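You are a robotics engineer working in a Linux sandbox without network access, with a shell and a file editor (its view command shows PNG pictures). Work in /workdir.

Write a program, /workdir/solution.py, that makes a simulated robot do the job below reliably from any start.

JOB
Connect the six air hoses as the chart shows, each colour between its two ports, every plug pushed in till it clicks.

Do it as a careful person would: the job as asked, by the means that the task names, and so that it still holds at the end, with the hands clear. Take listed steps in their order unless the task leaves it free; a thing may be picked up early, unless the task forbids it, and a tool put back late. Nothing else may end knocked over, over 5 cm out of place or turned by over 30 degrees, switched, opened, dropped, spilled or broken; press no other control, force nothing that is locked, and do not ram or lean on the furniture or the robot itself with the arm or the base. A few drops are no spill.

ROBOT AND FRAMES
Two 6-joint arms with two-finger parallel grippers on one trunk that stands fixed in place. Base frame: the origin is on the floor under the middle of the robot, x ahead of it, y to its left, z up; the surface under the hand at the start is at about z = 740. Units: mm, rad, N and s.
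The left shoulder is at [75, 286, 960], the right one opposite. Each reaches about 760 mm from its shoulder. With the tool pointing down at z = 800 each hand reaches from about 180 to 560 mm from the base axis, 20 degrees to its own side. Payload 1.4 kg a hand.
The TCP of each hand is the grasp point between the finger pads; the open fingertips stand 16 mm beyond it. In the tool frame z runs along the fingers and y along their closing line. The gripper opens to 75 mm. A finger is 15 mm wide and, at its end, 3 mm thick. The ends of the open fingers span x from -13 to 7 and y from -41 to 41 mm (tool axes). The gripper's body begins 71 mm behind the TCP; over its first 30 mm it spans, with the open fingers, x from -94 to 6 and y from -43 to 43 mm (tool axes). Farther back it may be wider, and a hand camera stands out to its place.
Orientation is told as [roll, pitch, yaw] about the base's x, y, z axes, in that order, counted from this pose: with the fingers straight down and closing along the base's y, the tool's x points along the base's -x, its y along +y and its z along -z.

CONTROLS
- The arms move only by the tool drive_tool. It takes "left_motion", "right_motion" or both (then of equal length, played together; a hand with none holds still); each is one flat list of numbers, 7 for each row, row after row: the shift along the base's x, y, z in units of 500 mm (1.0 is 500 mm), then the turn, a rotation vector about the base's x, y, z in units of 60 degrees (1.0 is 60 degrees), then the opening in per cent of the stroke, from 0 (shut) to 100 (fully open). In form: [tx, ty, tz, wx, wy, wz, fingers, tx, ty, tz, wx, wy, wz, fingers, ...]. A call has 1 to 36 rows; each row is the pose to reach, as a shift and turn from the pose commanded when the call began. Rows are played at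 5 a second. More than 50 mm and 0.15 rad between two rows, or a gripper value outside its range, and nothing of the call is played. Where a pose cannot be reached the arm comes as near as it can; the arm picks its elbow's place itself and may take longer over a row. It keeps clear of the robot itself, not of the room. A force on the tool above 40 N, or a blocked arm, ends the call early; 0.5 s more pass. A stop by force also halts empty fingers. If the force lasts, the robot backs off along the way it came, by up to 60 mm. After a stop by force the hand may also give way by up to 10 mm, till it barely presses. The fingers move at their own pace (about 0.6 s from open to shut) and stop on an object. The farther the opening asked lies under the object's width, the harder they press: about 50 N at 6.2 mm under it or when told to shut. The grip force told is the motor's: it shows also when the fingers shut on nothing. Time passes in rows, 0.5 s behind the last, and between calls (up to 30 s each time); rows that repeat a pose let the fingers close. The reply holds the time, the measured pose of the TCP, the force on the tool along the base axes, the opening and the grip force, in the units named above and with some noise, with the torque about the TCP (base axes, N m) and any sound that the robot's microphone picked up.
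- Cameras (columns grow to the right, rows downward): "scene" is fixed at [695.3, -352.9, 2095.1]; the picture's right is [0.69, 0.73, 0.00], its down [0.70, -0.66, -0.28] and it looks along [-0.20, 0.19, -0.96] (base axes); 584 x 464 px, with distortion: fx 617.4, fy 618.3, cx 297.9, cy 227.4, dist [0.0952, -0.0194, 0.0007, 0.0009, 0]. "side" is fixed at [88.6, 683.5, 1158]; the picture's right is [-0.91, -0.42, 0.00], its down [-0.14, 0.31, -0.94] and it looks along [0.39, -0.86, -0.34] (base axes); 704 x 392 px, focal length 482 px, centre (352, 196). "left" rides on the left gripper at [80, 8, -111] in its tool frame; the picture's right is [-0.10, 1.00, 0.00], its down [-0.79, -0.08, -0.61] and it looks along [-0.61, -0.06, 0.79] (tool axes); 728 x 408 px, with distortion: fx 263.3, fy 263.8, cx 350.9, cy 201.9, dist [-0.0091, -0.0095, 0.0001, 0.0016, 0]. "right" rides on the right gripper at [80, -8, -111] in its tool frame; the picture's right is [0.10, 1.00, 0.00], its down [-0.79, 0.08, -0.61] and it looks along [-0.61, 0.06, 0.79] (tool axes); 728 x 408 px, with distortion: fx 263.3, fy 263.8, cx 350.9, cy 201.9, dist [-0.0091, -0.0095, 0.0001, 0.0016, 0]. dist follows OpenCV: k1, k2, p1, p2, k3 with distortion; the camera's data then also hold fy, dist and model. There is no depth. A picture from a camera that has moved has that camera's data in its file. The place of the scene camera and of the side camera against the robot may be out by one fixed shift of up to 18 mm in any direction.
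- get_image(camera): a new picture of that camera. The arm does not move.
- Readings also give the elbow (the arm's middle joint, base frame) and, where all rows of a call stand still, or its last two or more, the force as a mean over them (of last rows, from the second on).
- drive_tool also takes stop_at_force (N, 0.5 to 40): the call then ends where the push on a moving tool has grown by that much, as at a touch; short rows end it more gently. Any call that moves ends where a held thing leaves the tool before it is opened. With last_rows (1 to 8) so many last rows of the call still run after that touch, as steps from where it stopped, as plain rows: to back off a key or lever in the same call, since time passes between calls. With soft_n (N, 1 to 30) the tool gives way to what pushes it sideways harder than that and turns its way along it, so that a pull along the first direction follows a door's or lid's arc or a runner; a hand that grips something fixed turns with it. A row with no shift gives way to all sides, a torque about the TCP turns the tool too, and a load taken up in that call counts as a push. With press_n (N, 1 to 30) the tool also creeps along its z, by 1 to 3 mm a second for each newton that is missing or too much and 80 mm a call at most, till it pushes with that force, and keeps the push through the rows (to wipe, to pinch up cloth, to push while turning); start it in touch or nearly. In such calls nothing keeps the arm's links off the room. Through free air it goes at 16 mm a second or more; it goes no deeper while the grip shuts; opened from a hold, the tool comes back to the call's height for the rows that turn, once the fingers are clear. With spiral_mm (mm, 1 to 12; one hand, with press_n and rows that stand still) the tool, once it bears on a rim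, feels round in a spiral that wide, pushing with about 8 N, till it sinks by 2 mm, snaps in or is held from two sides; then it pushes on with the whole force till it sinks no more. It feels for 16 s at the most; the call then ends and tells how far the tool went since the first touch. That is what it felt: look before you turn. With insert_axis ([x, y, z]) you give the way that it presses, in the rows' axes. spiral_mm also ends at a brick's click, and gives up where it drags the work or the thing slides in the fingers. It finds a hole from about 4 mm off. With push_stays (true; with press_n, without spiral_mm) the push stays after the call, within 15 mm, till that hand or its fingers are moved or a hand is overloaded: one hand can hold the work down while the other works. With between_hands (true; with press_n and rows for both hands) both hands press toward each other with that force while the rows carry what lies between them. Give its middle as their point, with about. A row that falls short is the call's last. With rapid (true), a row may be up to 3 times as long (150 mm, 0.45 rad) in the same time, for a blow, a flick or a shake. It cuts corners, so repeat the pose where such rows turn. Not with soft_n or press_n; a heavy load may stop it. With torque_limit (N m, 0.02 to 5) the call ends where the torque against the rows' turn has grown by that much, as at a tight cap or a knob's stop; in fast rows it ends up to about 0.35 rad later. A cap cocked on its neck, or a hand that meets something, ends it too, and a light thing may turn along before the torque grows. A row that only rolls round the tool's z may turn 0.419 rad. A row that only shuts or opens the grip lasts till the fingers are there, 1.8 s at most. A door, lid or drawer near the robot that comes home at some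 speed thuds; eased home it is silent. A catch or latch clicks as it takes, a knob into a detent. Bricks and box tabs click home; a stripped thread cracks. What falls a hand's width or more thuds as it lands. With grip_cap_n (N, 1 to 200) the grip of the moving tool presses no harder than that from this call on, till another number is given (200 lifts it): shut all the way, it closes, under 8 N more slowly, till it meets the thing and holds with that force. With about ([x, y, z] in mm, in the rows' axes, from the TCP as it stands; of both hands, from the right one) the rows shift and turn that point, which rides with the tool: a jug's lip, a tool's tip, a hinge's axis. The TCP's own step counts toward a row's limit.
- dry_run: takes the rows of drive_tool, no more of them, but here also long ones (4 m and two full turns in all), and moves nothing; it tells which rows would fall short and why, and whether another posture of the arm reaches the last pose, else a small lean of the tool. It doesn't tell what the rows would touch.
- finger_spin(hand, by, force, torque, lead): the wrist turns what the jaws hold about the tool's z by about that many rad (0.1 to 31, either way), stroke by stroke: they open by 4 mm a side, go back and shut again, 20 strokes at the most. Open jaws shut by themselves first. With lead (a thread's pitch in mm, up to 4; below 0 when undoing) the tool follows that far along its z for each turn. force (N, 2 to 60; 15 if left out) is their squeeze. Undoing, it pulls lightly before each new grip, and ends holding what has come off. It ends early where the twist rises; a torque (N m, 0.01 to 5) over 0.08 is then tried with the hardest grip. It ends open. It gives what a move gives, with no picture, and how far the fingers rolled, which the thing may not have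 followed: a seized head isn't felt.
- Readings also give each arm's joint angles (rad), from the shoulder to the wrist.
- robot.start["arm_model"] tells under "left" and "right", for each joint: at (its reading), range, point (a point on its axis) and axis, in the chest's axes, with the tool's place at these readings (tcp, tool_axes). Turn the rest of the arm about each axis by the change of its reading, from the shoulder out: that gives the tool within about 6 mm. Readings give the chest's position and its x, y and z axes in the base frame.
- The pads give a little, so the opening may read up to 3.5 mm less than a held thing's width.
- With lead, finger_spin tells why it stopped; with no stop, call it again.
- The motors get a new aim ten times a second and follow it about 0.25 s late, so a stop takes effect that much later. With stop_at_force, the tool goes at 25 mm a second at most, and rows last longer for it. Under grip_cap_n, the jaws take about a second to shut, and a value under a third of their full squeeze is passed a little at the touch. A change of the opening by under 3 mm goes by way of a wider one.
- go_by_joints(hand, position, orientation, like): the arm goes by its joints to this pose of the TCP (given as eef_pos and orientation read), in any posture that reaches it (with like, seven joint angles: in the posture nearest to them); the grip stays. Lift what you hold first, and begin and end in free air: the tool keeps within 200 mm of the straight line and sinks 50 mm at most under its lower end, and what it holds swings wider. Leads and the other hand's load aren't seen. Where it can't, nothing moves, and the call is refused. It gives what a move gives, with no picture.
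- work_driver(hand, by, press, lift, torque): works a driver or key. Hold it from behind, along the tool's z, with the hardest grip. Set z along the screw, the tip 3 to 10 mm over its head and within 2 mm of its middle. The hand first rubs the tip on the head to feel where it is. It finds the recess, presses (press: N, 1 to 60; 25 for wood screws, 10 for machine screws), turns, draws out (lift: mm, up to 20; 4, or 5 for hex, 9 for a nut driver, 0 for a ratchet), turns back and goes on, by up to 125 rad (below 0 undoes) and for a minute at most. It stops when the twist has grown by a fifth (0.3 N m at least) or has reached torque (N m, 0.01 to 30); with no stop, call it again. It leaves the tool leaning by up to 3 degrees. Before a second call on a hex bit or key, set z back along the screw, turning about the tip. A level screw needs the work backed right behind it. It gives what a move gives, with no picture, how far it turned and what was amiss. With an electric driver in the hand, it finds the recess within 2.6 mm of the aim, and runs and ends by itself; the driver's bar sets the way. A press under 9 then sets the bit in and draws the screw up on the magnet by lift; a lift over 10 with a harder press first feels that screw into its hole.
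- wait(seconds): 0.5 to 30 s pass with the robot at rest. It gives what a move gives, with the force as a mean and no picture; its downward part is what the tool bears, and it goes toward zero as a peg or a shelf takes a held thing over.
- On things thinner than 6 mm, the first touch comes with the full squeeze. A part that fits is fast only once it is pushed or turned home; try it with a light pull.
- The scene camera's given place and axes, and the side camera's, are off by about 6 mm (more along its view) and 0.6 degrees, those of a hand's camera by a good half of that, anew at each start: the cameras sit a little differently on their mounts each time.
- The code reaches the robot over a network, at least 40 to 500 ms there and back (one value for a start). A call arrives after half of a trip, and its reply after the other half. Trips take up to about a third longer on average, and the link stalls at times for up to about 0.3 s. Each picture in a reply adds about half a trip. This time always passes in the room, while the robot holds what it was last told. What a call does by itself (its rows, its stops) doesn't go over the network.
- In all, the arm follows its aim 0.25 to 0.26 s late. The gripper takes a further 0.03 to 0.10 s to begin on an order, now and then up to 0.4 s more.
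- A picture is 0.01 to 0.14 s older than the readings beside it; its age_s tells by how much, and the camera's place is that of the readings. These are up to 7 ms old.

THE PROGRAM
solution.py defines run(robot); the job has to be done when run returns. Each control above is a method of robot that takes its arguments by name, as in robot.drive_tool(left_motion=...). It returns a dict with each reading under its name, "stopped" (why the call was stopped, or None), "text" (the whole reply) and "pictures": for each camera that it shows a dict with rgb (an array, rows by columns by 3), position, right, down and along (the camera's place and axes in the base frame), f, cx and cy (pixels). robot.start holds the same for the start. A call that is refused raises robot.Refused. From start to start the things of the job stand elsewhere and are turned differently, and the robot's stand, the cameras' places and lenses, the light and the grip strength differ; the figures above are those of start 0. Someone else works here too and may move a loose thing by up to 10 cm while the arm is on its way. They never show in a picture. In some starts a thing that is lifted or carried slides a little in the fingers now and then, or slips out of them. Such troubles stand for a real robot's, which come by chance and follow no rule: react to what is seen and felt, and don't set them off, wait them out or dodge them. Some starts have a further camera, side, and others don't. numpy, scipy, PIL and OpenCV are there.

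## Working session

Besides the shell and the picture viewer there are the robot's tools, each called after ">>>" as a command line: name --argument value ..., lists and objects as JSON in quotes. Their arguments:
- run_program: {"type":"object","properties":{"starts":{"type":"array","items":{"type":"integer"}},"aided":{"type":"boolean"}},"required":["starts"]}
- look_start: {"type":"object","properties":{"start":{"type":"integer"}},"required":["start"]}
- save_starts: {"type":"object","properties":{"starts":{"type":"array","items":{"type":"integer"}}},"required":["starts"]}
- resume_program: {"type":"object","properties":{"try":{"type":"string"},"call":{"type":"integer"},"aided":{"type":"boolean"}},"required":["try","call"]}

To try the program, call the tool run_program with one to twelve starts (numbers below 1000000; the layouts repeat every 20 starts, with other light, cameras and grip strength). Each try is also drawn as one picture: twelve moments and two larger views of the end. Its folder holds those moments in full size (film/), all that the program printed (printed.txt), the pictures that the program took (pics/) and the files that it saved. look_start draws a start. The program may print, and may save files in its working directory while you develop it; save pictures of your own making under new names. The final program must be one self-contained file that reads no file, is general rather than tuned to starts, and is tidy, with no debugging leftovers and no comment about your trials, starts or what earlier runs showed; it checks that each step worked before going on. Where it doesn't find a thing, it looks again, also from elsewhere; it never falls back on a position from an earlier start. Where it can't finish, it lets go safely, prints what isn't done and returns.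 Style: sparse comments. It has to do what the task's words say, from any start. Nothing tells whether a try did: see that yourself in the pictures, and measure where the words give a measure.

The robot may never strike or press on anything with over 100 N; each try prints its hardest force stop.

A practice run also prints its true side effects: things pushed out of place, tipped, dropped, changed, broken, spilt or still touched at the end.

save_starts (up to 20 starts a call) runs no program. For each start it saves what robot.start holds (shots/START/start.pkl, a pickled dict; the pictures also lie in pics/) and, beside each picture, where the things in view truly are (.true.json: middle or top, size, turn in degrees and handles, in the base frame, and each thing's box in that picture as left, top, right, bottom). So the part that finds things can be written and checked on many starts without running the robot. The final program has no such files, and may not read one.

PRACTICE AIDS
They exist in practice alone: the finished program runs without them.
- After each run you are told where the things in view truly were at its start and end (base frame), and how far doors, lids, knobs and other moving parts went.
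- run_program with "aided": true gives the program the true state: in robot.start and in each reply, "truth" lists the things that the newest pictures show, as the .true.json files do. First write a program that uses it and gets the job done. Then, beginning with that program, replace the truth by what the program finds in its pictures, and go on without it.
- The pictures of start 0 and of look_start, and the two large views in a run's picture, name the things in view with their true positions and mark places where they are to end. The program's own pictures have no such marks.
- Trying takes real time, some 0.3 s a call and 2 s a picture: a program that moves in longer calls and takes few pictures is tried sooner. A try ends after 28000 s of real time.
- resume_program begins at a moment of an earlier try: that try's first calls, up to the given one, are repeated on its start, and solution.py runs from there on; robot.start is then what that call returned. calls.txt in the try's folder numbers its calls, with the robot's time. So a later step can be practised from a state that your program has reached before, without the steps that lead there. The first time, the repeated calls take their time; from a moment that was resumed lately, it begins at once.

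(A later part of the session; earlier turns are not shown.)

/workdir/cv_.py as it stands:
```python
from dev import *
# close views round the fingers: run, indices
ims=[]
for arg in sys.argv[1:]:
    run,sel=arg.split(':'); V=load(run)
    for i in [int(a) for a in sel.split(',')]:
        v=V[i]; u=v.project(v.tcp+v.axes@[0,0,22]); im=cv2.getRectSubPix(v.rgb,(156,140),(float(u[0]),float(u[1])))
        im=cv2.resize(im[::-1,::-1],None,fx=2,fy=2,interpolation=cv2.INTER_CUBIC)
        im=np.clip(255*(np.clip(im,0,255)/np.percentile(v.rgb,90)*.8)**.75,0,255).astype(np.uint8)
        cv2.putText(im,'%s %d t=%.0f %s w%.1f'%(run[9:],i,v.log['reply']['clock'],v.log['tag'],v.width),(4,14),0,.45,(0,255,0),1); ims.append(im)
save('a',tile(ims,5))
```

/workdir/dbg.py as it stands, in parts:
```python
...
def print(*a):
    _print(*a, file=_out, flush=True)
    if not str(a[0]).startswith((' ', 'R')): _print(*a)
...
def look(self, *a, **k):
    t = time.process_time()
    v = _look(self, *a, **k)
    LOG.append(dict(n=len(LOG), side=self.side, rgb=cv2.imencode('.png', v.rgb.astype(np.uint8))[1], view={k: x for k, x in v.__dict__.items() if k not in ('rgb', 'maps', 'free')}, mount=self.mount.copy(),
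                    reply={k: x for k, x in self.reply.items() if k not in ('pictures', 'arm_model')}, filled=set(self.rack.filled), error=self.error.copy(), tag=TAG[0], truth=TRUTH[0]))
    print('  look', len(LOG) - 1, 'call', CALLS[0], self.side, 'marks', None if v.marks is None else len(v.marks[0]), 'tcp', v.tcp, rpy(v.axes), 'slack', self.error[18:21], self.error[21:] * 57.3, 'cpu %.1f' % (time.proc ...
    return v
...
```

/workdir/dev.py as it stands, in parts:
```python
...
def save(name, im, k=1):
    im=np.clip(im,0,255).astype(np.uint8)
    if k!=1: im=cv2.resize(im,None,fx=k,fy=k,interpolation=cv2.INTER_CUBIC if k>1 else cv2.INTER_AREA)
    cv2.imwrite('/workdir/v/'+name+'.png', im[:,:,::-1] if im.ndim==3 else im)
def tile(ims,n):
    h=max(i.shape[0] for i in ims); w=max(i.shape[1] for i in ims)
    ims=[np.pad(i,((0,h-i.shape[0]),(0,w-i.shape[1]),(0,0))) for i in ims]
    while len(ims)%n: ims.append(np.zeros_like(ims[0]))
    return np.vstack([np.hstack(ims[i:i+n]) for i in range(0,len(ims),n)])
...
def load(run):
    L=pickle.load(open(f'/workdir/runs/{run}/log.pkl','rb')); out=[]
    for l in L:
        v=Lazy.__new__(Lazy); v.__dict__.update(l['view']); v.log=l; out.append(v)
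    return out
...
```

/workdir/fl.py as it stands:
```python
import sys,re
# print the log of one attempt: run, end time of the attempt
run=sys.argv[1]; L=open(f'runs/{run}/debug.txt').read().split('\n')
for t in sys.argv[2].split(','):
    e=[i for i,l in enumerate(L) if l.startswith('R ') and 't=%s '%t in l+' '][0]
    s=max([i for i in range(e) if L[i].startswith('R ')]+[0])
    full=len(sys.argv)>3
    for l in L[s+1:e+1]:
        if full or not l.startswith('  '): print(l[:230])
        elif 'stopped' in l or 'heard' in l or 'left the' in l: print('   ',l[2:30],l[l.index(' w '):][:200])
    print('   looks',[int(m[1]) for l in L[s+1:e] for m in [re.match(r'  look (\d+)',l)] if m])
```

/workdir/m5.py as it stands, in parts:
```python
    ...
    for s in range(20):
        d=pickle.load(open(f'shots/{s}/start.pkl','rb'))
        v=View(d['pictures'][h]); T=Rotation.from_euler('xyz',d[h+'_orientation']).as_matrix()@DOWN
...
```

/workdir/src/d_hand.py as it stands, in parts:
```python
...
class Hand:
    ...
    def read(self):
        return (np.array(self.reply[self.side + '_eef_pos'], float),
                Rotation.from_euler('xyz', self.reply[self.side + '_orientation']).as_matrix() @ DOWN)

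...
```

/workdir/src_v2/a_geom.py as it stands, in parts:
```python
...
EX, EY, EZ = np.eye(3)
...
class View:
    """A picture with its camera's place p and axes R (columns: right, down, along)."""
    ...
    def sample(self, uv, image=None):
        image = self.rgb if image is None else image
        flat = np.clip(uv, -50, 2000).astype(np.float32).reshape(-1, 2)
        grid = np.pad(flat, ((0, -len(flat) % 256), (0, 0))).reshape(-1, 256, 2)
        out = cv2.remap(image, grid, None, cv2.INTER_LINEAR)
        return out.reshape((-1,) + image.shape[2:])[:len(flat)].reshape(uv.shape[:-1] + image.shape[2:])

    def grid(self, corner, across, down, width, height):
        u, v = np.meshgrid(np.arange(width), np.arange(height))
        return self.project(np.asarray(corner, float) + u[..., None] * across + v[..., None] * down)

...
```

View /workdir/v/a.png

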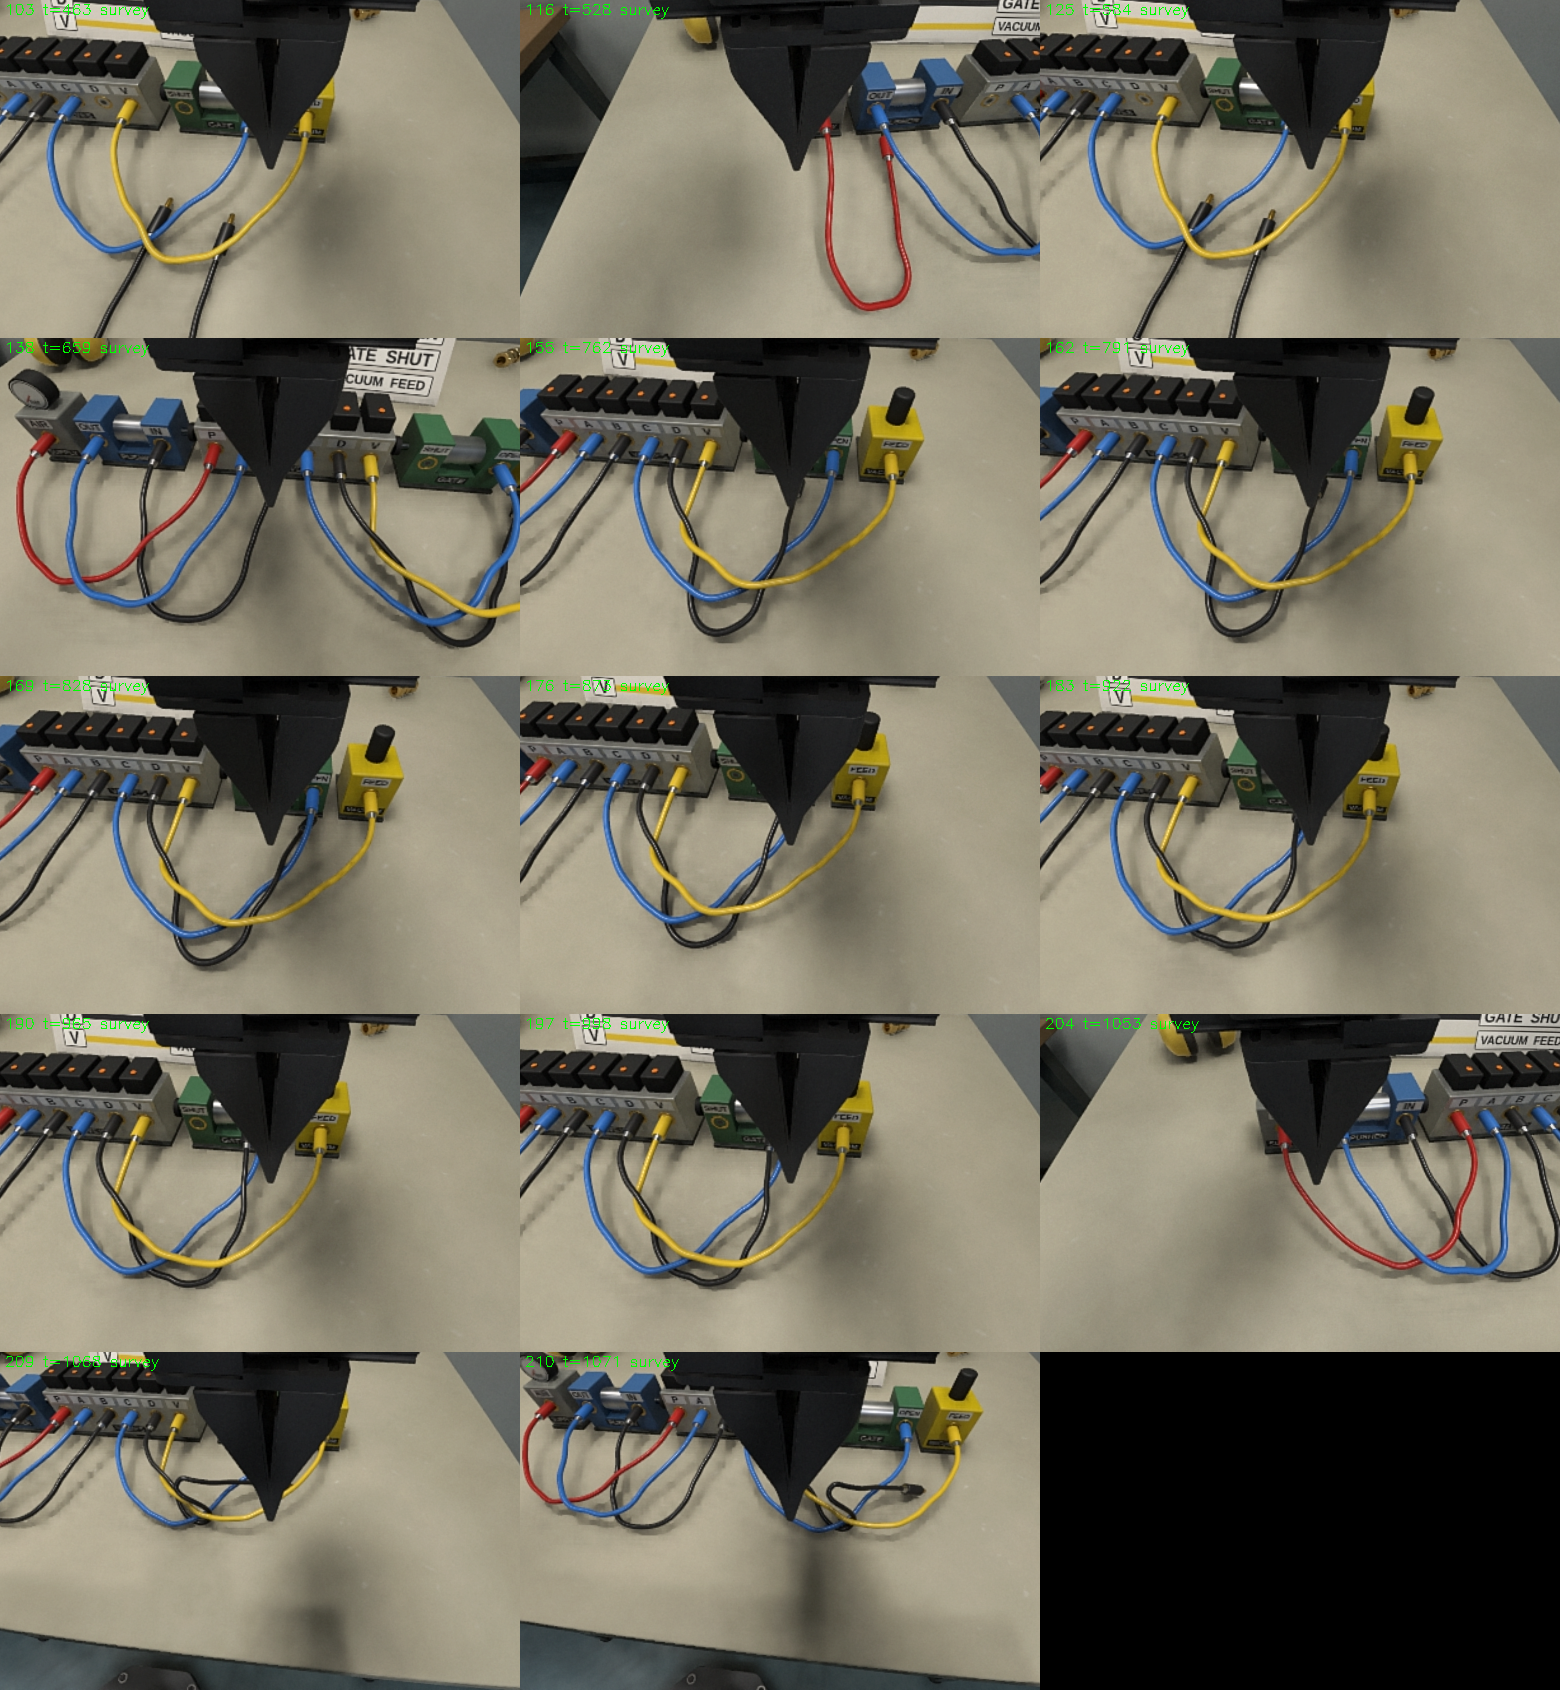

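```bash
cd /workdir && python fl.py 009_start23 760,789,826,871,919,963,996,1047
```

```text
 loose [array([ -26.66, -271.27,    7.  ,   -0.63,    0.  ,    0.6 ])]
 mate 0.24071061907175384 [ -26.66 -271.27    7.     -0.63    0.  ] 0.5989804309739901
 plan SHUT True right part [ -26.66 -271.27    7.     -0.63    0.  ] score 0.60 cost 2.9 met 1.4 hit 0.0 in 0.6 -13 34 0 24 0 False entry [-3.52 -4.86  0.  ]
 exit [-36.19  11.41   0.  ]
 refit [ -27.34 -271.01    7.     -0.67    0.  ] 0.60
 refit [ -31.06 -270.94    7.     -0.77    0.  ] 0.32
 short [-1.21 -2.18  2.71]
 width 12.2
 nose [-27.67   0.    31.82]
 nose at [-3.29  0.55  0.33]
 entered [ 5.57 -1.13  0.12]
 nose at [-3.39 -0.55  2.87]
 entered [ 5.57 -3.25  0.72]
 nose at [-3.53  1.19 -1.87]
 entered [-1.13 -0.94 -7.17]
 nose at [-3.48  2.37 -1.16]
 entered [-0.51 -0.12 -4.09]
 nose at [-3.59 -2.16  0.58]
 entered [ 5.8  -1.91  0.4 ]
 spot [ -86.   -155.01    7.      0.      0.  ]
R SHUT r cost 2.9 connect  FAILED t=760 
   looks [138, 139, 140, 141, 142, 143, 144, 145, 146, 147, 148, 149, 150, 151, 152, 153, 154]
 loose []
 mate 0.3551918692207018 [ -36.34 -190.73   18.72    6.07   -0.42] 0.542855808736027
 plan SHUT True right part [ -36.34 -190.73   18.72    6.07   -0.42] score 0.54 cost 1.2 met 0.0 hit 0.1 in -0.0 -13 34 0 24 0 False entry [0. 0. 0.]
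 exit [-27.66  -0.18   0.  ]
 refit [ -35.22 -195.53   18.72    6.08   -0.52] 0.65
 refit [ -35.37 -195.82   18.91    6.11   -0.48] 0.58
 short [ 0.79 -0.09  0.89]
 width 0.0
R SHUT r cost 1.2 connect MISSED FAILED t=789 
   looks [155, 156, 157, 158, 159, 160, 161]
 loose [array([ -23.62, -201.8 ,    7.  ,   -0.12,    0.  ,    0.46])]
 mate 0.3568837973028746 [ -23.62 -201.8     7.     -0.12    0.  ] 0.46462252133619525
 plan SHUT True right part [ -23.62 -201.8     7.     -0.12    0.  ] score 0.46 cost 1.0 met 0.6 hit 0.0 in -0.0 -10 28.0 0 18 0 False entry [0. 0. 0.]
 exit [-39.44  -1.24   0.  ]
 refit [ -21.05 -203.1     7.     -0.2     0.  ] 0.44
 refit [ -20.5  -202.15    7.     -0.16    0.  ] 0.40
 short [-0.9  -0.38 -0.52]
 width 12.4
 nose [-29.93   0.    25.76]
    drive call 508 t=820.9 right  w 0.0 44.5 {'step': 25} stopped in row 10 (right hand): the held thing left the tool; the commanded pose is now th 
R SHUT r cost 1.0 connect  FAILED t=826 
   looks [162, 163, 164, 165, 166, 167, 168]
 loose [array([-133.92, -109.35,   11.39,    0.12,    0.17,    0.42])]
 mate 0.5750561526684849 [ -34.55 -223.33   26.81    6.      0.06] 0.32174179790712654
 plan SHUT True right part [ -34.55 -223.33   26.81    6.      0.06] score 0.32 cost 33.6 met 5.1 hit 4.4 in 0.4 -13 34 -14 21 3 False entry [1.69 5.76 0.  ]
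 plan SHUT False right part [-102.05 -202.02   32.79   -0.18    0.  ] score 0.00 cost 21.9 met 6.8 hit 0.0 in -0.0 -7 28.0 0 21 0 False entry [0. 0. 0.]
 exit [-31.38  11.86   0.  ]
 short [ 1.06 -0.38  1.18]
 width 5.4
 spot [ -86.   -155.33    7.      0.      0.  ]
    drive call 529 t=860.9 right  w 5.2 30.3 {'step': 25, 'stop_at_force': 14} stopped in row 5 (right hand): the force on the tool changed by as much as was asked; the  
R SHUT r cost 21.9 move   t=871 
   looks [169, 170, 171, 172, 173, 174, 175]
 loose [array([-140.5 , -115.19,   18.31,    0.23,    0.43,    0.47])]
 mate 0.8504333887502464 [-140.5  -115.19   18.31    0.23    0.43] 0.4729158887625584
 plan SHUT True right part [-140.5  -115.19   18.31    0.23    0.43] score 0.47 cost 42.1 met 20.2 hit 5.3 in 0.5 -10 28.0 0 18 0 False entry [-5.84 -1.36  0.  ]
 plan SHUT False right part [-178.72 -140.4     7.      1.3     0.  ] score 0.00 cost 13.9 met 0.1 hit 0.0 in -0.0 -7 28.0 0 21 0 False entry [0. 0. 0.]
 exit [-11.91 -43.4    0.  ]
 short [ 0.58  1.39 -0.32]
 width 5.2
 spot [ -86. -147.    7.    0.    0.]
R SHUT r cost 13.9 move   t=919 
   looks [176, 177, 178, 179, 180, 181, 182]
 loose []
 mate 0.7362353029510008 [ -19.34 -219.47   40.04    6.07   -0.2 ] 0.16613217636732996
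 plan SHUT True right part [ -19.34 -219.47   40.04    6.07   -0.2 ] score 0.17 cost 30.2 met 0.0 hit 2.6 in -0.0 -13 34 -14 21 3 False entry [0. 0. 0.]
 plan SHUT False right part [-107.59 -226.6    40.71   -0.15    0.  ] score 0.00 cost 27.3 met 1.0 hit 0.0 in 0.0 -7 12 0 21 0 False entry [0. 0. 0.]
 exit [-44.52   6.57   0.  ]
 short [0.45 0.12 1.44]
 width 5.0
 spot [ -86.   -151.47    7.      0.      0.  ]
R SHUT r cost 27.3 move   t=963 
   looks [183, 184, 185, 186, 187, 188, 189]
 loose []
 mate 0.5213969202047656 [ -14.88 -217.44   45.11    6.34    0.  ] 0.3850750835213902
 plan SHUT True right part [ -14.88 -217.44   45.11    6.34    0.  ] score 0.39 cost 19.1 met 0.0 hit 3.3 in 0.0 -10 28.0 -14 21 3 False entry [0. 0. 0.]
 plan SHUT False right part [-104.65 -226.37   27.     -0.1     0.  ] score 0.00 cost 24.2 met 1.2 hit 0.0 in -0.0 -7 28.0 0 21 0 False entry [0. 0. 0.]
 exit [-47.92  -2.7    0.  ]
 refit [ -12.9  -218.01   45.5     6.33   -0.02] 0.43
 refit [ -16.03 -217.24   44.58    6.33   -0.01] 0.34
 short [-0.63 -1.69  3.26]
 width 0.0
R SHUT r cost 19.1 connect MISSED FAILED t=996 
   looks [190, 191, 192, 193, 194, 195, 196]
 loose [array([-139.24, -129.13,   14.05,    0.58,    0.25,    0.45])]
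 mate 0.5785968227163437 [ -11.22 -221.19   35.06    6.2     0.03] 0.3053944304966248
 plan SHUT True right part [ -11.22 -221.19   35.06    6.2     0.03] score 0.31 cost 29.1 met 0.0 hit 4.7 in 0.1 -13 34 0 21 -3 False entry [0. 0. 0.]
 plan SHUT False right part [-120.6  -220.78   23.4    -0.45    0.  ] score 0.00 cost 24.0 met 3.8 hit 0.0 in 0.5 -7 12 0 21 0 False entry [-5.39  2.63  0.  ]
 exit [-73.85   5.98   0.  ]
 short [-0.38 -0.05  1.04]
 width 5.2
 spot [ -86.   -165.19    7.     -0.7     0.  ]
R SHUT r cost 24.0 move   t=1047 
   looks [197, 198, 199, 200, 201, 202, 203]
```

```bash
cd /workdir && python cv_.py 009_start23:142,143,144,145,146,148,150,152,154,159,160,161,166,167,168,173,174,175,194,195
```

```text
(no output)
```

View /workdir/v/a.png

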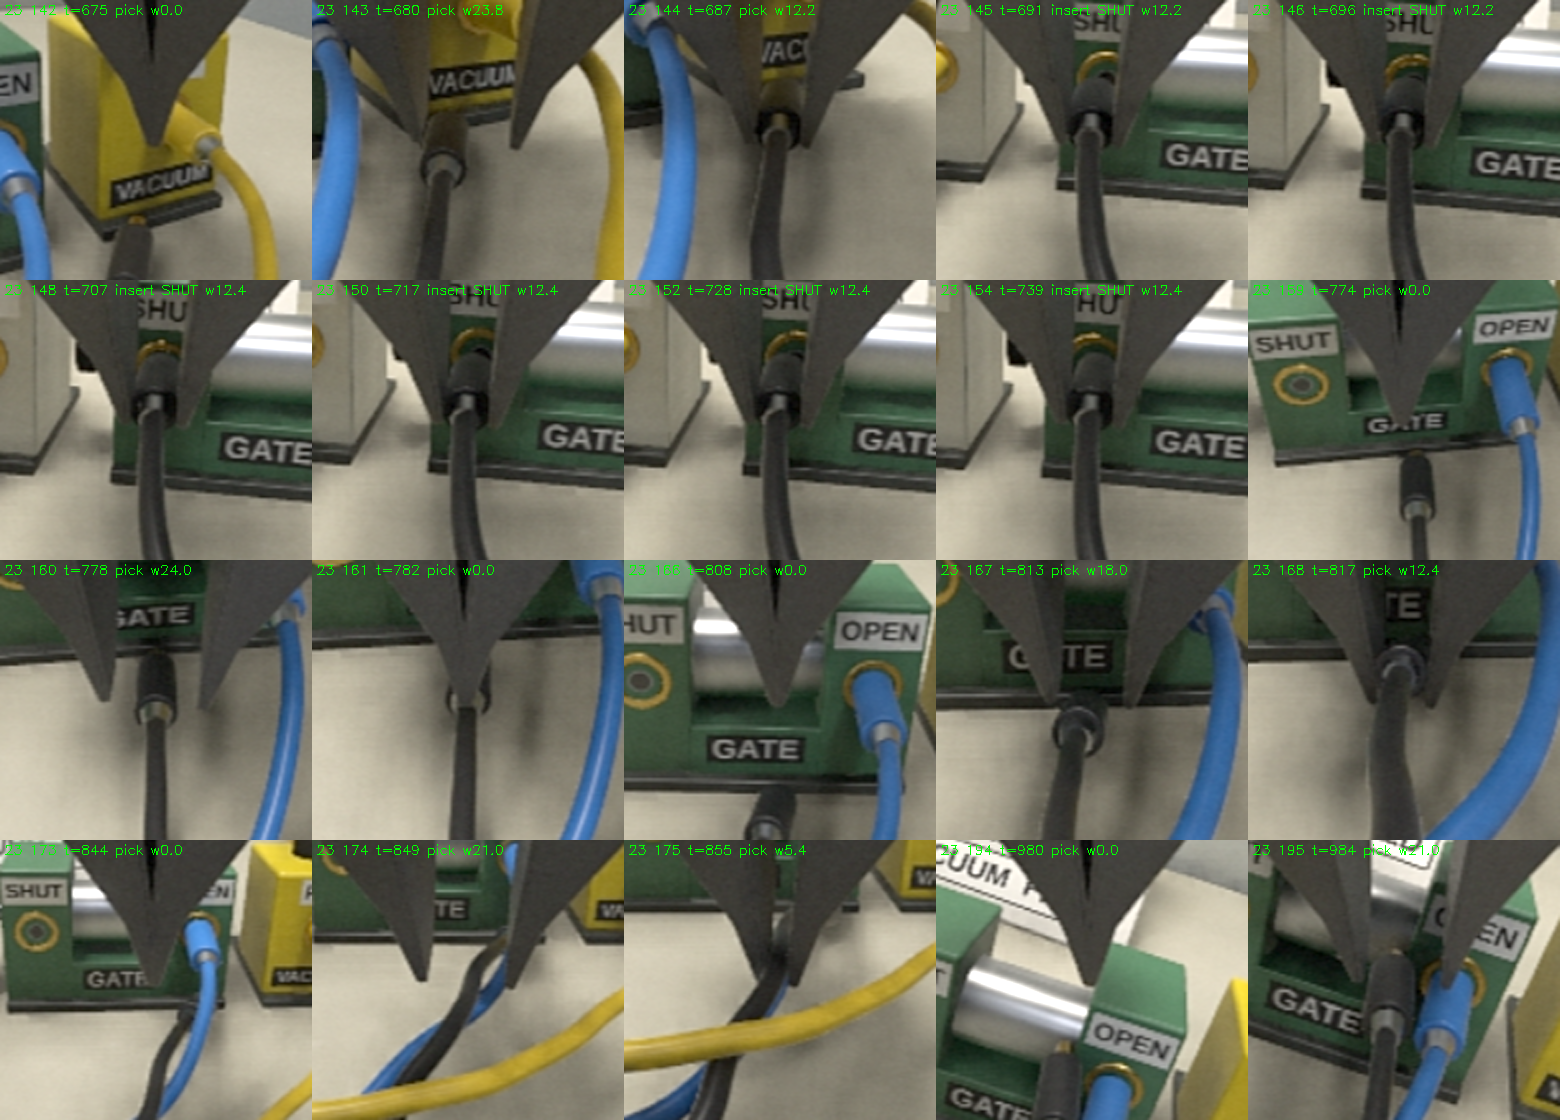

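```bash
cd /workdir && ls shots | head -30 && python - <<'E'
from dev import *
ims=[]
for s in range(20):
    d=pickle.load(open(f'shots/{s}/start.pkl','rb'))
    v=View(d['pictures']['scene'])
    uv=v.grid([620,480,740],-1.9*EY,-1.9*EX,505,220)
    im=v.sample(uv); im=np.clip(im*170/np.percentile(im,85),0,255).astype(np.uint8).copy(); cv2.putText(im,str(s),(4,14),0,.5,(0,255,0),1); ims.append(im)
save('a',tile(ims,3))
E
```

```text
0
1
10
11
12
13
14
15
16
17
18
19
2
3
4
5
6
7
8
9
```

View /workdir/v/a.png

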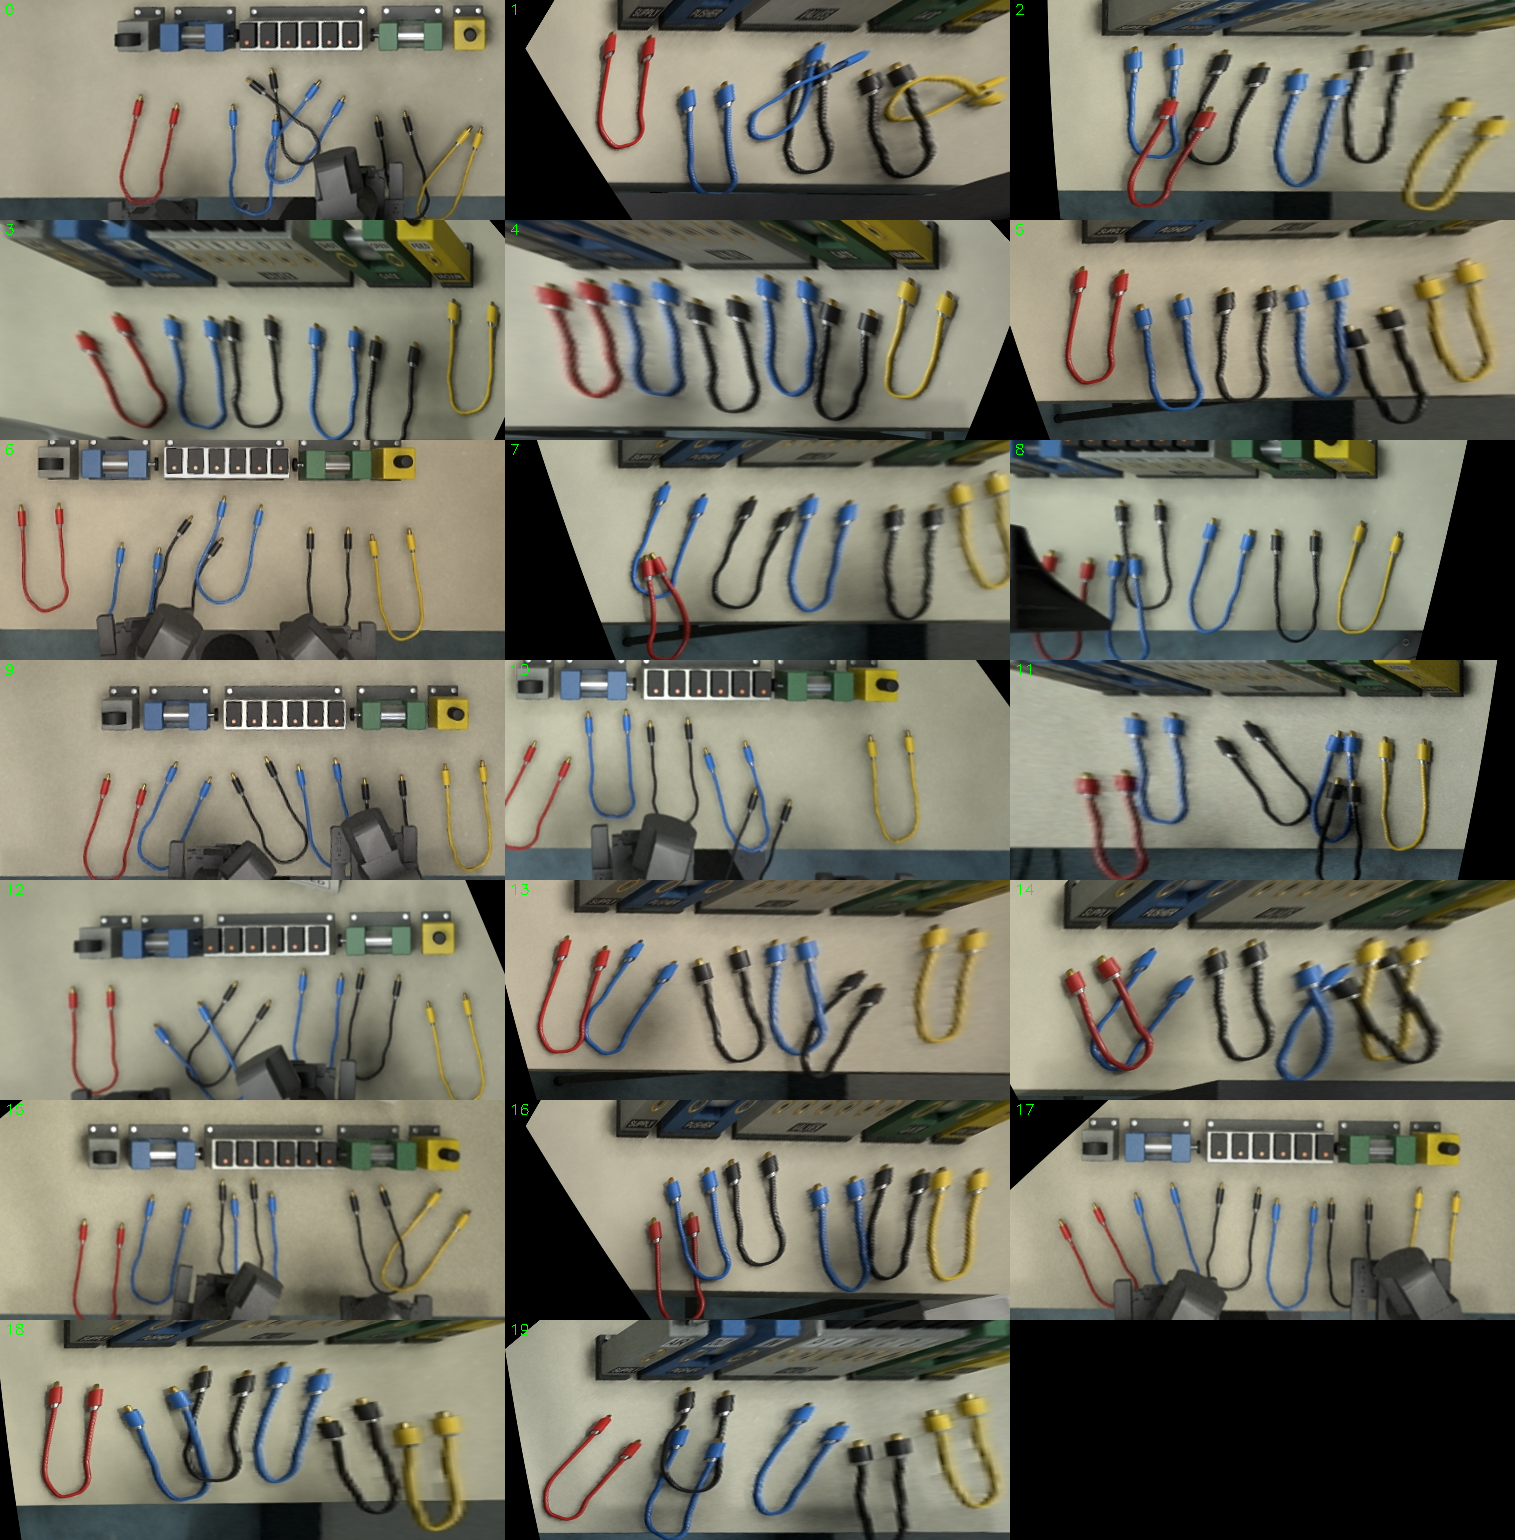

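```bash
cd /workdir && cat m16.py m23.py; ls runs; python - <<'E'
import glob,re,numpy as np
rows=[]
for d in sorted(glob.glob('runs/00[5-9]_start*')):
    try: L=open(d+'/debug.txt').read().split('\n')
    except: continue
    cur=[]
    for l in L:
        if l.startswith(' entered'): cur.append([float(a) for a in re.findall(r'-?\d+\.?\d*',l)][:3])
        if l.startswith(' pushed'): cur.append(l[8:])
        if l.startswith('R ') and cur:
            if len([c for c in cur if isinstance(c,list)])>1 or 'FAILED' in l: print(d[5:],l,cur)
            else: rows.append(cur[0])
            cur=[]
r=np.array(rows); print(len(r),np.percentile(r[:,0],[0,5,25,50,75,95,100]))
E
```

```text
from dev import *
import re
A=[]
for run in sys.argv[1:]:
    V=load(run); org=origin_of(V); print(run,org)
    L=open(f'runs/{run}/debug.txt').read().split('\n')
    noses={}
    for l in L:
        m=re.match(r'  look (\d+)',l)
        if m: k=int(m[1])
        if l.startswith(' nose ['): noses[k]=np.array([float(a) for a in l[7:-1].split()])
    for k,nose in noses.items():
        out=''; big=False
        for j in (k,k+1,k+2):
            if j>k and not V[j].log['tag'].startswith('insert'): break
            h=held_truth(V[j],org)
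            if h:
                d=h[1]+NOSE*h[2]-nose; big|=np.linalg.norm(d)>2.3
                if j==k+2: A.append(V[j].axes@d)
                out+=' | %s p%5.1f y%5.1f'%(np.round(d,1),np.degrees(np.arctan2(h[2][2],-h[2][0])),np.degrees(np.arcsin(h[2][1])))
        if big: print(k,V[k+1].log['tag'][7:],nose,out)
A=np.array(A); print(len(A),np.percentile(A,[5,25,50,75,95],axis=0))
import sys,re,glob,collections
C=collections.Counter()
for f in sorted(glob.glob('runs/%s_start*/debug.txt'%sys.argv[1])):
    n=0; pushes=0; first=[]; 
    for l in open(f):
        if l.startswith(' nose ['): n=0; pushes=0; first=[]; nose=l.strip()
        if l.startswith(' entered'): n+=1; first.append(l.strip()[8:])
        if l.startswith(' pushed'): pushes+=1
        if l.startswith('R ') and 'connect' in l and 'MISSED' not in l:
            C[(n,pushes,'FAILED' in l)]+=1
            if n!=1 or 'FAILED' in l: print(f[5:-10],l.strip(),nose,first,pushes)
            n=0;pushes=0;first=[]
print(sorted(C.items()))
002_start0
003_start1
003_start14
003_start4
003_start7
004_start4
005_start4
006_start0
006_start1
006_start14
006_start4
006_start5
006_start9
007_start0
007_start1
007_start11
007_start14
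007_start6
007_start7
007_start8
007_start9
008_start0
009_start20
009_start21
009_start22
009_start23
009_start24
009_start25
009_start30
009_start32
009_start33
009_start35
009_start36
009_start37
006_start0 R B r cost 4.0 picked in t=147 [[4.6, -3.8, 0.5], [4.8, -1.3, 1.5], [8.8, -1.1, -3.1], '[19.7 -3.7 -2.4] 34 True']
006_start1 R FEED r cost 3.7 picked in t=175 [[4.4, 0.8, 0.1], [4.4, 0.3, 2.8], [9.3, 1.9, -3.3], '[17.6  2.3 -2.7] 29 True']
006_start1 R D r cost 0.0 picked FAILED t=422 [[9.1, -1.6, 0.3], '[24.6 -5.   4.9] 34 False', [14.0, -2.3, 7.3], '[25.7 -5.9  6.3] 34 False', [14.0, -2.4, 1.7], '[19.1 -5.2 -3.5] 34 False', [14.2, 0.6, 5.0], '[25.  -5.4  4.5] 34 False', [16.6, -1.6, 4.1], '[24.5 -4.9  4.5] 34 False']
006_start1 R D r cost 42.3 picked FAILED t=703 [[2.7, -1.3, -5.3], [2.9, -0.3, -0.7], [2.9, 0.6, -4.9], [2.9, 1.6, -3.7], [6.1, -2.2, -2.3], '[-4.1 -2.5 -9.8] 29 False']
006_start14 R IN l cost 60.1 picked in t=234 [[-8.5, 4.4, -9.2], [9.5, 1.0, 0.6], '[16.8  2.1  0.1] 29 True']
006_start14 R C l cost 14.8 picked FAILED t=398 [[3.8, -6.9, -2.2], [3.8, -7.1, 0.2], [3.7, -7.0, -3.9], [3.9, -6.0, -2.7], [3.8, -7.2, -2.3]]
006_start14 R SHUT r cost 4.0 picked in t=510 [[1.9, -2.8, -2.3], [1.7, -2.7, 0.9], [1.3, -2.0, -4.5], [7.6, -0.2, 1.4], '[15.3 -2.7  1.8] 29 True']
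006_start4 R SHUT r cost 65.4 picked in t=385 [[3.8, -3.3, -4.6], [9.2, -1.6, 3.3], '[17.7 -3.   2. ] 29 True']
006_start5 R SHUT r cost 14.0 picked FAILED t=328 [[3.4, -9.3, -2.7], [3.2, -9.1, 0.5], [3.4, -8.4, -5.1], [3.6, -7.3, -3.5], [3.1, -8.1, -2.6]]
006_start9 R AIR l cost 0.0 picked FAILED t=104 [[7.9, -0.3, 0.8], '[ 9.1  1.  -1.1] 29 False', [8.1, -0.0, 0.9], '[ 9.8  1.8 -0.7] 29 False', [3.4, -1.0, -3.3], [8.7, 1.0, 0.7], '[ 8.5  0.6 -0.4] 29 False', [3.4, -1.1, -0.3]]
006_start9 R A l cost 0.3 picked in t=147 [[10.5, 1.6, 0.1], '[20.3  5.  -0.6] 34 False', [5.5, 1.8, 2.0]]
007_start0 R A l cost 25.1 connect  FAILED t=880  [[2.16, 2.59, 0.18], [2.54, 2.86, 1.63], [2.31, 3.33, -4.08], [2.0, 6.57, -2.03], [2.12, 1.59, -0.69]]
007_start1 R C r cost 1.0 connect  in t=389  [[2.44, -1.77, -1.15], [7.54, -1.62, 3.76], '[13.27 -3.96  3.78] 23 False', '[16.76 -4.55  3.86] 28 True']
007_start1 R B r cost 11.2 connect  in t=528  [[1.21, -1.16, -0.68], [6.74, -1.85, 2.22], '[14.81 -4.53  1.9 ] 23 True']
007_start1 R FEED r cost 6.8 connect  in t=648  [[5.9, 1.3, -0.92], [6.42, 0.61, 0.61], '[13.99  2.02  0.4 ] 23 True']
007_start1 R V r cost 1.1 connect  FAILED t=710  [[5.91, -2.12, 0.52], [6.23, -1.74, 2.45], '[ 8.91 -4.   -0.03] 23 False', '[15.77 -3.79 -5.84] 28 False', '[17.79 -4.34 -5.67] 33 False']
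007_start11 R P l cost 16.4 connect  in t=134  [[0.29, 2.6, -2.12], [0.05, 3.08, 0.03], [-0.08, 3.05, -5.02], [-0.01, 4.37, -2.4], [7.16, 1.44, -0.24], '[15.19  3.07 -0.31] 23 True']
007_start11 R OUT l cost 2.9 connect  in t=175  [[1.66, 2.33, -1.16], [7.55, 0.45, 1.8], '[15.62  0.97  2.18] 23 True']
007_start6 R P l cost 0.6 connect  FAILED t=131  [[2.59, 0.68, -1.04], [2.73, 1.12, 0.81], [3.29, 1.72, -4.85], [2.5, 3.0, -1.03], [2.56, -0.89, -0.9]]
007_start7 R V r cost 0.6 connect  FAILED t=434  [[3.95, -1.34, -1.1], [3.97, -1.07, 1.79], [3.8, -1.91, -2.9], [3.86, 0.6, -1.03], [3.74, -4.36, -1.06]]
009_start21 R V r cost 18.3 connect  FAILED t=1022  [[-0.24, -3.25, -1.92], [5.97, -1.74, 2.92], [-0.11, -3.16, -5.13], [-0.3, 0.15, -1.05], [-0.67, -4.84, -1.75]]
009_start23 R AIR l cost 0.0 connect  FAILED t=130  [[4.92, 0.98, 0.68], [4.69, -0.32, 2.47], [4.75, 1.43, -2.08], [4.74, 2.96, -0.3], [5.26, -1.43, 0.8]]
009_start23 R D r cost 6.4 connect  in t=656  [[4.83, -0.8, -0.87], [4.31, -2.11, 1.66], [10.38, -2.11, -0.72], '[18.11 -2.96  0.28] 23 True']
009_start23 R SHUT r cost 2.9 connect  FAILED t=760  [[5.57, -1.13, 0.12], [5.57, -3.25, 0.72], [-1.13, -0.94, -7.17], [-0.51, -0.12, -4.09], [5.8, -1.91, 0.4]]
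009_start24 R AIR l cost 0.0 connect  FAILED t=94  [[6.05, 0.74, -2.36], '[11.93  1.07 -2.61] 23 False', '[13.5   1.31 -3.6 ] 28 False']
009_start30 R P l cost 4.9 connect  FAILED t=170  [[5.47, 0.48, -0.19], [4.49, 0.67, 0.79], [5.8, 0.9, -0.54], [5.52, 1.03, -0.08], [-1.73, -1.8, -2.94]]
009_start30 R OPEN r cost 4.1 connect  in t=649  [[1.57, -1.3, 0.13], [1.61, -2.19, 1.82], [7.73, 0.18, -1.18], '[15.16 -1.01 -0.55] 23 True']
009_start35 R OUT l cost 0.0 connect  in t=120  [[1.91, 1.64, -0.99], [6.75, 0.24, 0.81], '[15.49 -0.03  0.85] 23 True']
009_start36 R A l cost 9.5 connect  FAILED t=312  [[4.88, 2.27, 1.31], [4.48, 2.38, 1.75], [-0.26, 3.35, -4.21], [4.79, 2.24, 0.88], [-0.11, 0.0, -2.8]]
267 [ 6.45   7.2    8.005  8.6    9.225 10.1   11.52 ]
```

```bash
cd /workdir && cat m25.py; python m25.py 2>&1 | tail -130
```

```text
import sys,re,glob,numpy as np
exec(open('src/a_geom.py').read())
for f in sorted(glob.glob('runs/00[67]_start*/debug.txt')):
    filled=set(); pend=None; out=[]; mate=None
    for l in open(f):
        if l.startswith(' mate') and pend and '[' in l:
            v=[float(a) for a in l[l.index('[')+1:l.index(']')].split()]
            mate=(float(l.split()[1]),v)
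        if l.startswith('R '):
            w=l.split()
            if pend and mate:
                line=next(c for c in CHART if pend in c); other=line[1] if line[2]==pend else line[2]
                out.append('%s(%.0f,%+.0f,%.0f|%.2f)'%(pend,mate[1][0],(mate[1][1]-PORTS[pend])*np.sign(PORTS[other]-PORTS[pend]),np.degrees(mate[1][3])*np.sign(PORTS[other]-PORTS[pend]),mate[0]))
            pend=None; mate=None
            if w[1]=='bare': filled.discard(w[2])
            elif ' in ' in l:
                filled.add(w[1]); line=next(c for c in CHART if w[1] in c)
                if len(filled&set(line))==1: pend=w[1]
    print(f[5:-10],' '.join(out))
006_start0 AIR(-63,+115,29|0.23) B(-39,+58,40|0.33) V(-171,+208,74|0.27) C(-129,-170,-29|0.36) D(-53,+163,-327|0.25)
006_start1 AIR(-22,+48,-6|0.21) FEED(3,-20,338|0.41) OPEN(-18,-33,315|0.16) A(-128,+153,57|0.21) IN(-95,+153,46|0.18) SHUT(-78,+129,34|2.71)
006_start14 AIR(-35,+79,11|0.20) OUT(-84,+131,40|0.36) B(-37,+70,6|0.19) FEED(-47,+114,23|0.33) OPEN(-85,+135,40|0.18) SHUT(-55,+83,17|0.36)
006_start4 AIR(-29,+52,-6|0.22) OUT(-39,+97,17|0.22) B(-54,+107,23|0.24) FEED(-18,+47,-6|0.24) C(-40,+98,-344|0.48) D(-1,-366,-57|0.64)
006_start5 AIR(-31,+71,6|0.23) B(-66,+114,29|0.21) FEED(-62,+114,29|0.32) C(-62,+112,-332|0.29) D(-108,+144,52|0.27) A(-20,+193,29|0.33)
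006_start9 A(-89,+144,40|0.38) B(-125,+124,46|0.18) FEED(-30,+50,-6|0.23) C(-56,+109,-332|0.37) SHUT(-35,+83,11|0.37) AIR(-29,+70,6|0.24)
007_start0 AIR(-62,+113,29|0.18) FEED(-57,+92,22|0.23) OPEN(-68,+240,39|0.13) D(-145,+136,-93|0.42) OUT(-142,+248,59|0.23) C(-43,-254,-39|0.49) IN(-106,+288,61|0.14)
007_start1 AIR(-30,+51,-6|0.20) A(-131,+154,60|0.17) OPEN(-20,-33,-49|0.23) D(-31,+45,-7|0.17) B(-36,-212,-40|0.18) FEED(-34,-25,-66|0.46) V(-27,+161,-7|0.18)
007_start11 AIR(-50,+93,21|0.19) OUT(-39,+92,15|0.18) FEED(-83,+128,38|0.26) C(-81,+140,33|0.19) SHUT(-112,+166,56|0.49) IN(-155,+174,70|0.15)
007_start14 AIR(-30,+71,5|0.16) OUT(-86,+131,40|0.28) IN(-64,+128,33|0.16) OPEN(-89,+138,44|0.13) D(-81,+173,45|0.28) FEED(-55,+112,25|0.27)
007_start6 AIR(-29,+51,-6|0.26) IN(-132,+152,62|0.27) FEED(-43,+77,14|0.31) OPEN(-141,+266,78|0.11) SHUT(-54,+84,21|0.26) OUT(-94,+139,44|0.20)
007_start7 OUT(-104,+109,38|0.17) B(-76,+129,36|0.28) FEED(-30,+53,-3|0.24) C(-55,+100,23|0.24) P(-68,+113,32|0.19) SHUT(-36,+78,9|0.28)
007_start8 AIR(-23,-55,1|0.20) A(-122,+143,49|0.13) IN(-48,+105,22|0.36) FEED(-24,+48,-6|0.22) C(-84,+124,39|0.14) SHUT(-42,+85,14|0.24)
007_start9 AIR(-54,+92,23|0.23) OUT(-80,+127,37|0.37) B(-68,+117,32|0.19) FEED(-30,+54,-3|0.20) C(-61,+109,26|0.14) SHUT(-43,+83,13|0.25)
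```

```bash
cd /workdir && python fl.py 009_start24 94 full | tail -32; ls runs/009_start24 runs/009_start24/pics | head -20; du -sh runs; df -h . | tail -1
```

```text
  drive call 46 t=61.3 left at [-75.13 344.18  32.51] [  0.12 -27.72   6.98] lag [ 1.09  0.02 -0.36] [-0.07 -0.38 -0.38] F [-0.5 -1.6  1.3] w 0.0 44.5 {'step': 12}  
  drive call 47 t=62.4 left at [-74.76 344.09  31.97] [ -0.   -28.01   6.75] lag [0.69 0.12 0.14] [-0.01 -0.08 -0.1 ] F [-0.6 -0.2  1.9] w 24.0 0.0 {'opening': 24, 'hold': 1}  
  look 21 call 48 left marks 7 tcp [-74.51 343.14  32.21] [ -0.15 -28.26   6.76] slack [ 0.17 -0.94 -0.56] [ 0.06 -0.12 -0.14] cpu 0.1
 refit [-61.67 345.01   7.     0.11   0.  ] 0.72
  drive call 49 t=64.0 left at [-73.7  343.96  18.07] [  0.01 -28.23   6.63] lag [ 0.79 -0.19 -0.54] [-0.05  0.14 -0.27] F [0.6 0.1 1.3] w 24.0 0.0 {'step': 6.0}  
 short [-0.13  0.3   0.76]
  drive call 50 t=65.2 left at [-74.01 344.17  17.77] [  0.06 -28.23   6.35] lag [ 1.09 -0.39 -0.24] [-0.1   0.13 -0.01] F [ 0.2 -0.5  1.9] w 12.3 56.8 {'opening': 0, 'hold': 1}  
  look 22 call 51 left marks 7 tcp [-73.44 344.22  17.87] [ -0.08 -28.36   6.38] slack [ 0.14 -0.8  -1.02] [ 0.06 -0.15 -0.2 ] cpu 0.1
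 width 12.3
 nose [-28.78   0.    26.32]
  drive call 52 t=67.8 left at [-53.86 300.09  54.99] [  0.09 -27.84   0.12] lag [ 1.11 -0.08 -0.23] [-0.07 -0.16 -0.16] F [-3.2 -0.1  0.7] w 12.3 57.0 {'step': 25}  
  look 23 call 53 left marks 14 tcp [-54.53 299.94  55.97] [ -0.06 -27.76   0.28] slack [-0.44 -0.72 -0.29] [ 0.03 -0.04 -0.17] cpu 0.1
  drive call 54 t=69.2 left at [-45.34 300.05  54.82] [  0.03 -27.99  -0.11] lag [ 0.61 -0.12 -0.52] [-0.11 -0.16 -0.07] F [-2.3  0.   1.2] w 12.3 57.2 {'step': 4}  
  drive call 55 t=70.1 left at [-41.17 300.34  54.44] [  0.15 -27.98  -0.11] lag [ 0.99 -0.48 -0.31] [-0.24 -0.17 -0.02] F [-1.9 -0.3  0.6] w 12.3 57.2 {'step': 3}  
  look 24 call 56 left marks 14 tcp [-40.83 300.23  54.93] [  0.05 -28.2    0.01] slack [-0.58 -0.58 -0.46] [ 0.06 -0.14 -0.18] cpu 0.1
 nose at [-3.55  0.52 -0.21]
  drive call 57 t=73.3 left at [-31.52 300.72  53.08] [  0.05 -26.91  -0.01] lag [31.94 -2.05 15.71] [-0.49 -7.89  0.48] F [-9.   0.6 -2.1] w 12.3 57.0 {'step': 4}  
 entered [ 6.05  0.74 -2.36]
  drive call 58 t=75.9 left at [-25.5  300.89  53.33] [  0.56 -26.15  -0.11] lag [68.62 -3.1  33.46] [ -1.1  -17.42   0.9 ] F [-19.3   0.1   9. ] w 12.3 56.7 {'step': 5}  
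 pushed [11.93  1.07 -2.61] 23 False
  drive call 59 t=77.3 left at [-23.91 301.19  52.42] [  0.67 -26.03  -0.28] lag [82.04 -3.96 40.77] [ -1.34 -20.95   1.18] F [-22.4  -0.5  15.7] w 12.3 57.3 {'step': 5}  
 pushed [13.5   1.31 -3.6 ] 28 False
  drive call 60 t=79.2 left at [-27.96 300.91  50.21] [  0.7  -24.02  -0.38] lag [0. 0. 0.] [0. 0. 0.] F [-0.8 -0.5  5.2] w 12.3 56.6 {'step': 5} stopped in row 4 (left hand): the force on the tool passed its limit at 40 N (the re
  drive call 61 t=80.8 left at [-43.93 299.65  55.49] [ -0.3  -29.99   0.07] lag [-8.    0.36 -1.11] [0.25 1.99 0.07] F [-2.3  0.3 -0.1] w 12.4 56.8 {'step': 12}  
 spot [-98. 308.   7.   0.   0.]
  drive call 62 t=87.6 left at [-103.49  308.31   32.81] [  0.3  -29.84  -0.14] lag [-6.61 -0.34 -2.24] [-0.27  1.83 -0.01] F [-0.6  0.7  0.5] w 12.4 57.0 {'step': 25, 'stop_at_force': 14}  
  drive call 63 t=88.7 left at [-108.97  308.79   19.95] [  0.28 -28.43  -0.13] lag [-7.4  -1.15 -3.05] [-0.51  2.24 -0.01] F [-5.5  0.2 14.3] w 12.4 56.3 {'step': 6.0}  
  drive call 64 t=91.2 left at [-108.39  309.58   20.91] [  0.39 -28.54  -0.01] lag [-8.   -1.95 -4.05] [-0.61  2.35 -0.18] F [0.7 1.4 0.5] w 42.4 0.1 {'opening': 42, 'hold': 1}  
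  drive call 65 t=92.7 left at [-142.1   310.57  138.46] [  0.13 -30.26   0.05] lag [-6.44 -1.01  1.26] [0.21 1.72 0.06] F [-0.4  0.7 -1.6] w 42.4 0.0 {'step': 30}  
  drive call 66 t=93.9 left at [-141.99  309.96  138.84] [  0.37 -30.26   0.16] lag [-6.54 -0.41  0.86] [ 0.01  1.72 -0.17] F [ 0.6  0.7 -1.8] w 0.0 41.2 {'opening': 0, 'hold': 1}  
R AIR l cost 0.0 connect  FAILED t=94 
   looks [0, 1, 2, 3, 4, 5, 6, 7, 8, 9, 10, 11, 12, 13, 14, 15, 16, 17, 18, 19, 20, 21, 22, 23, 24]
runs/009_start24:
calls.txt
debug.txt
film
film.png
pics
printed.txt
solution.py

runs/009_start24/pics:
000_left.json
000_left.png
000_right.json
000_right.png
000_scene.json
000_scene.png
000_side.json
000_side.png
005_right.json
005_right.png
3.9G	runs
/dev/vda        252G  5.4G   76G   7% /
```

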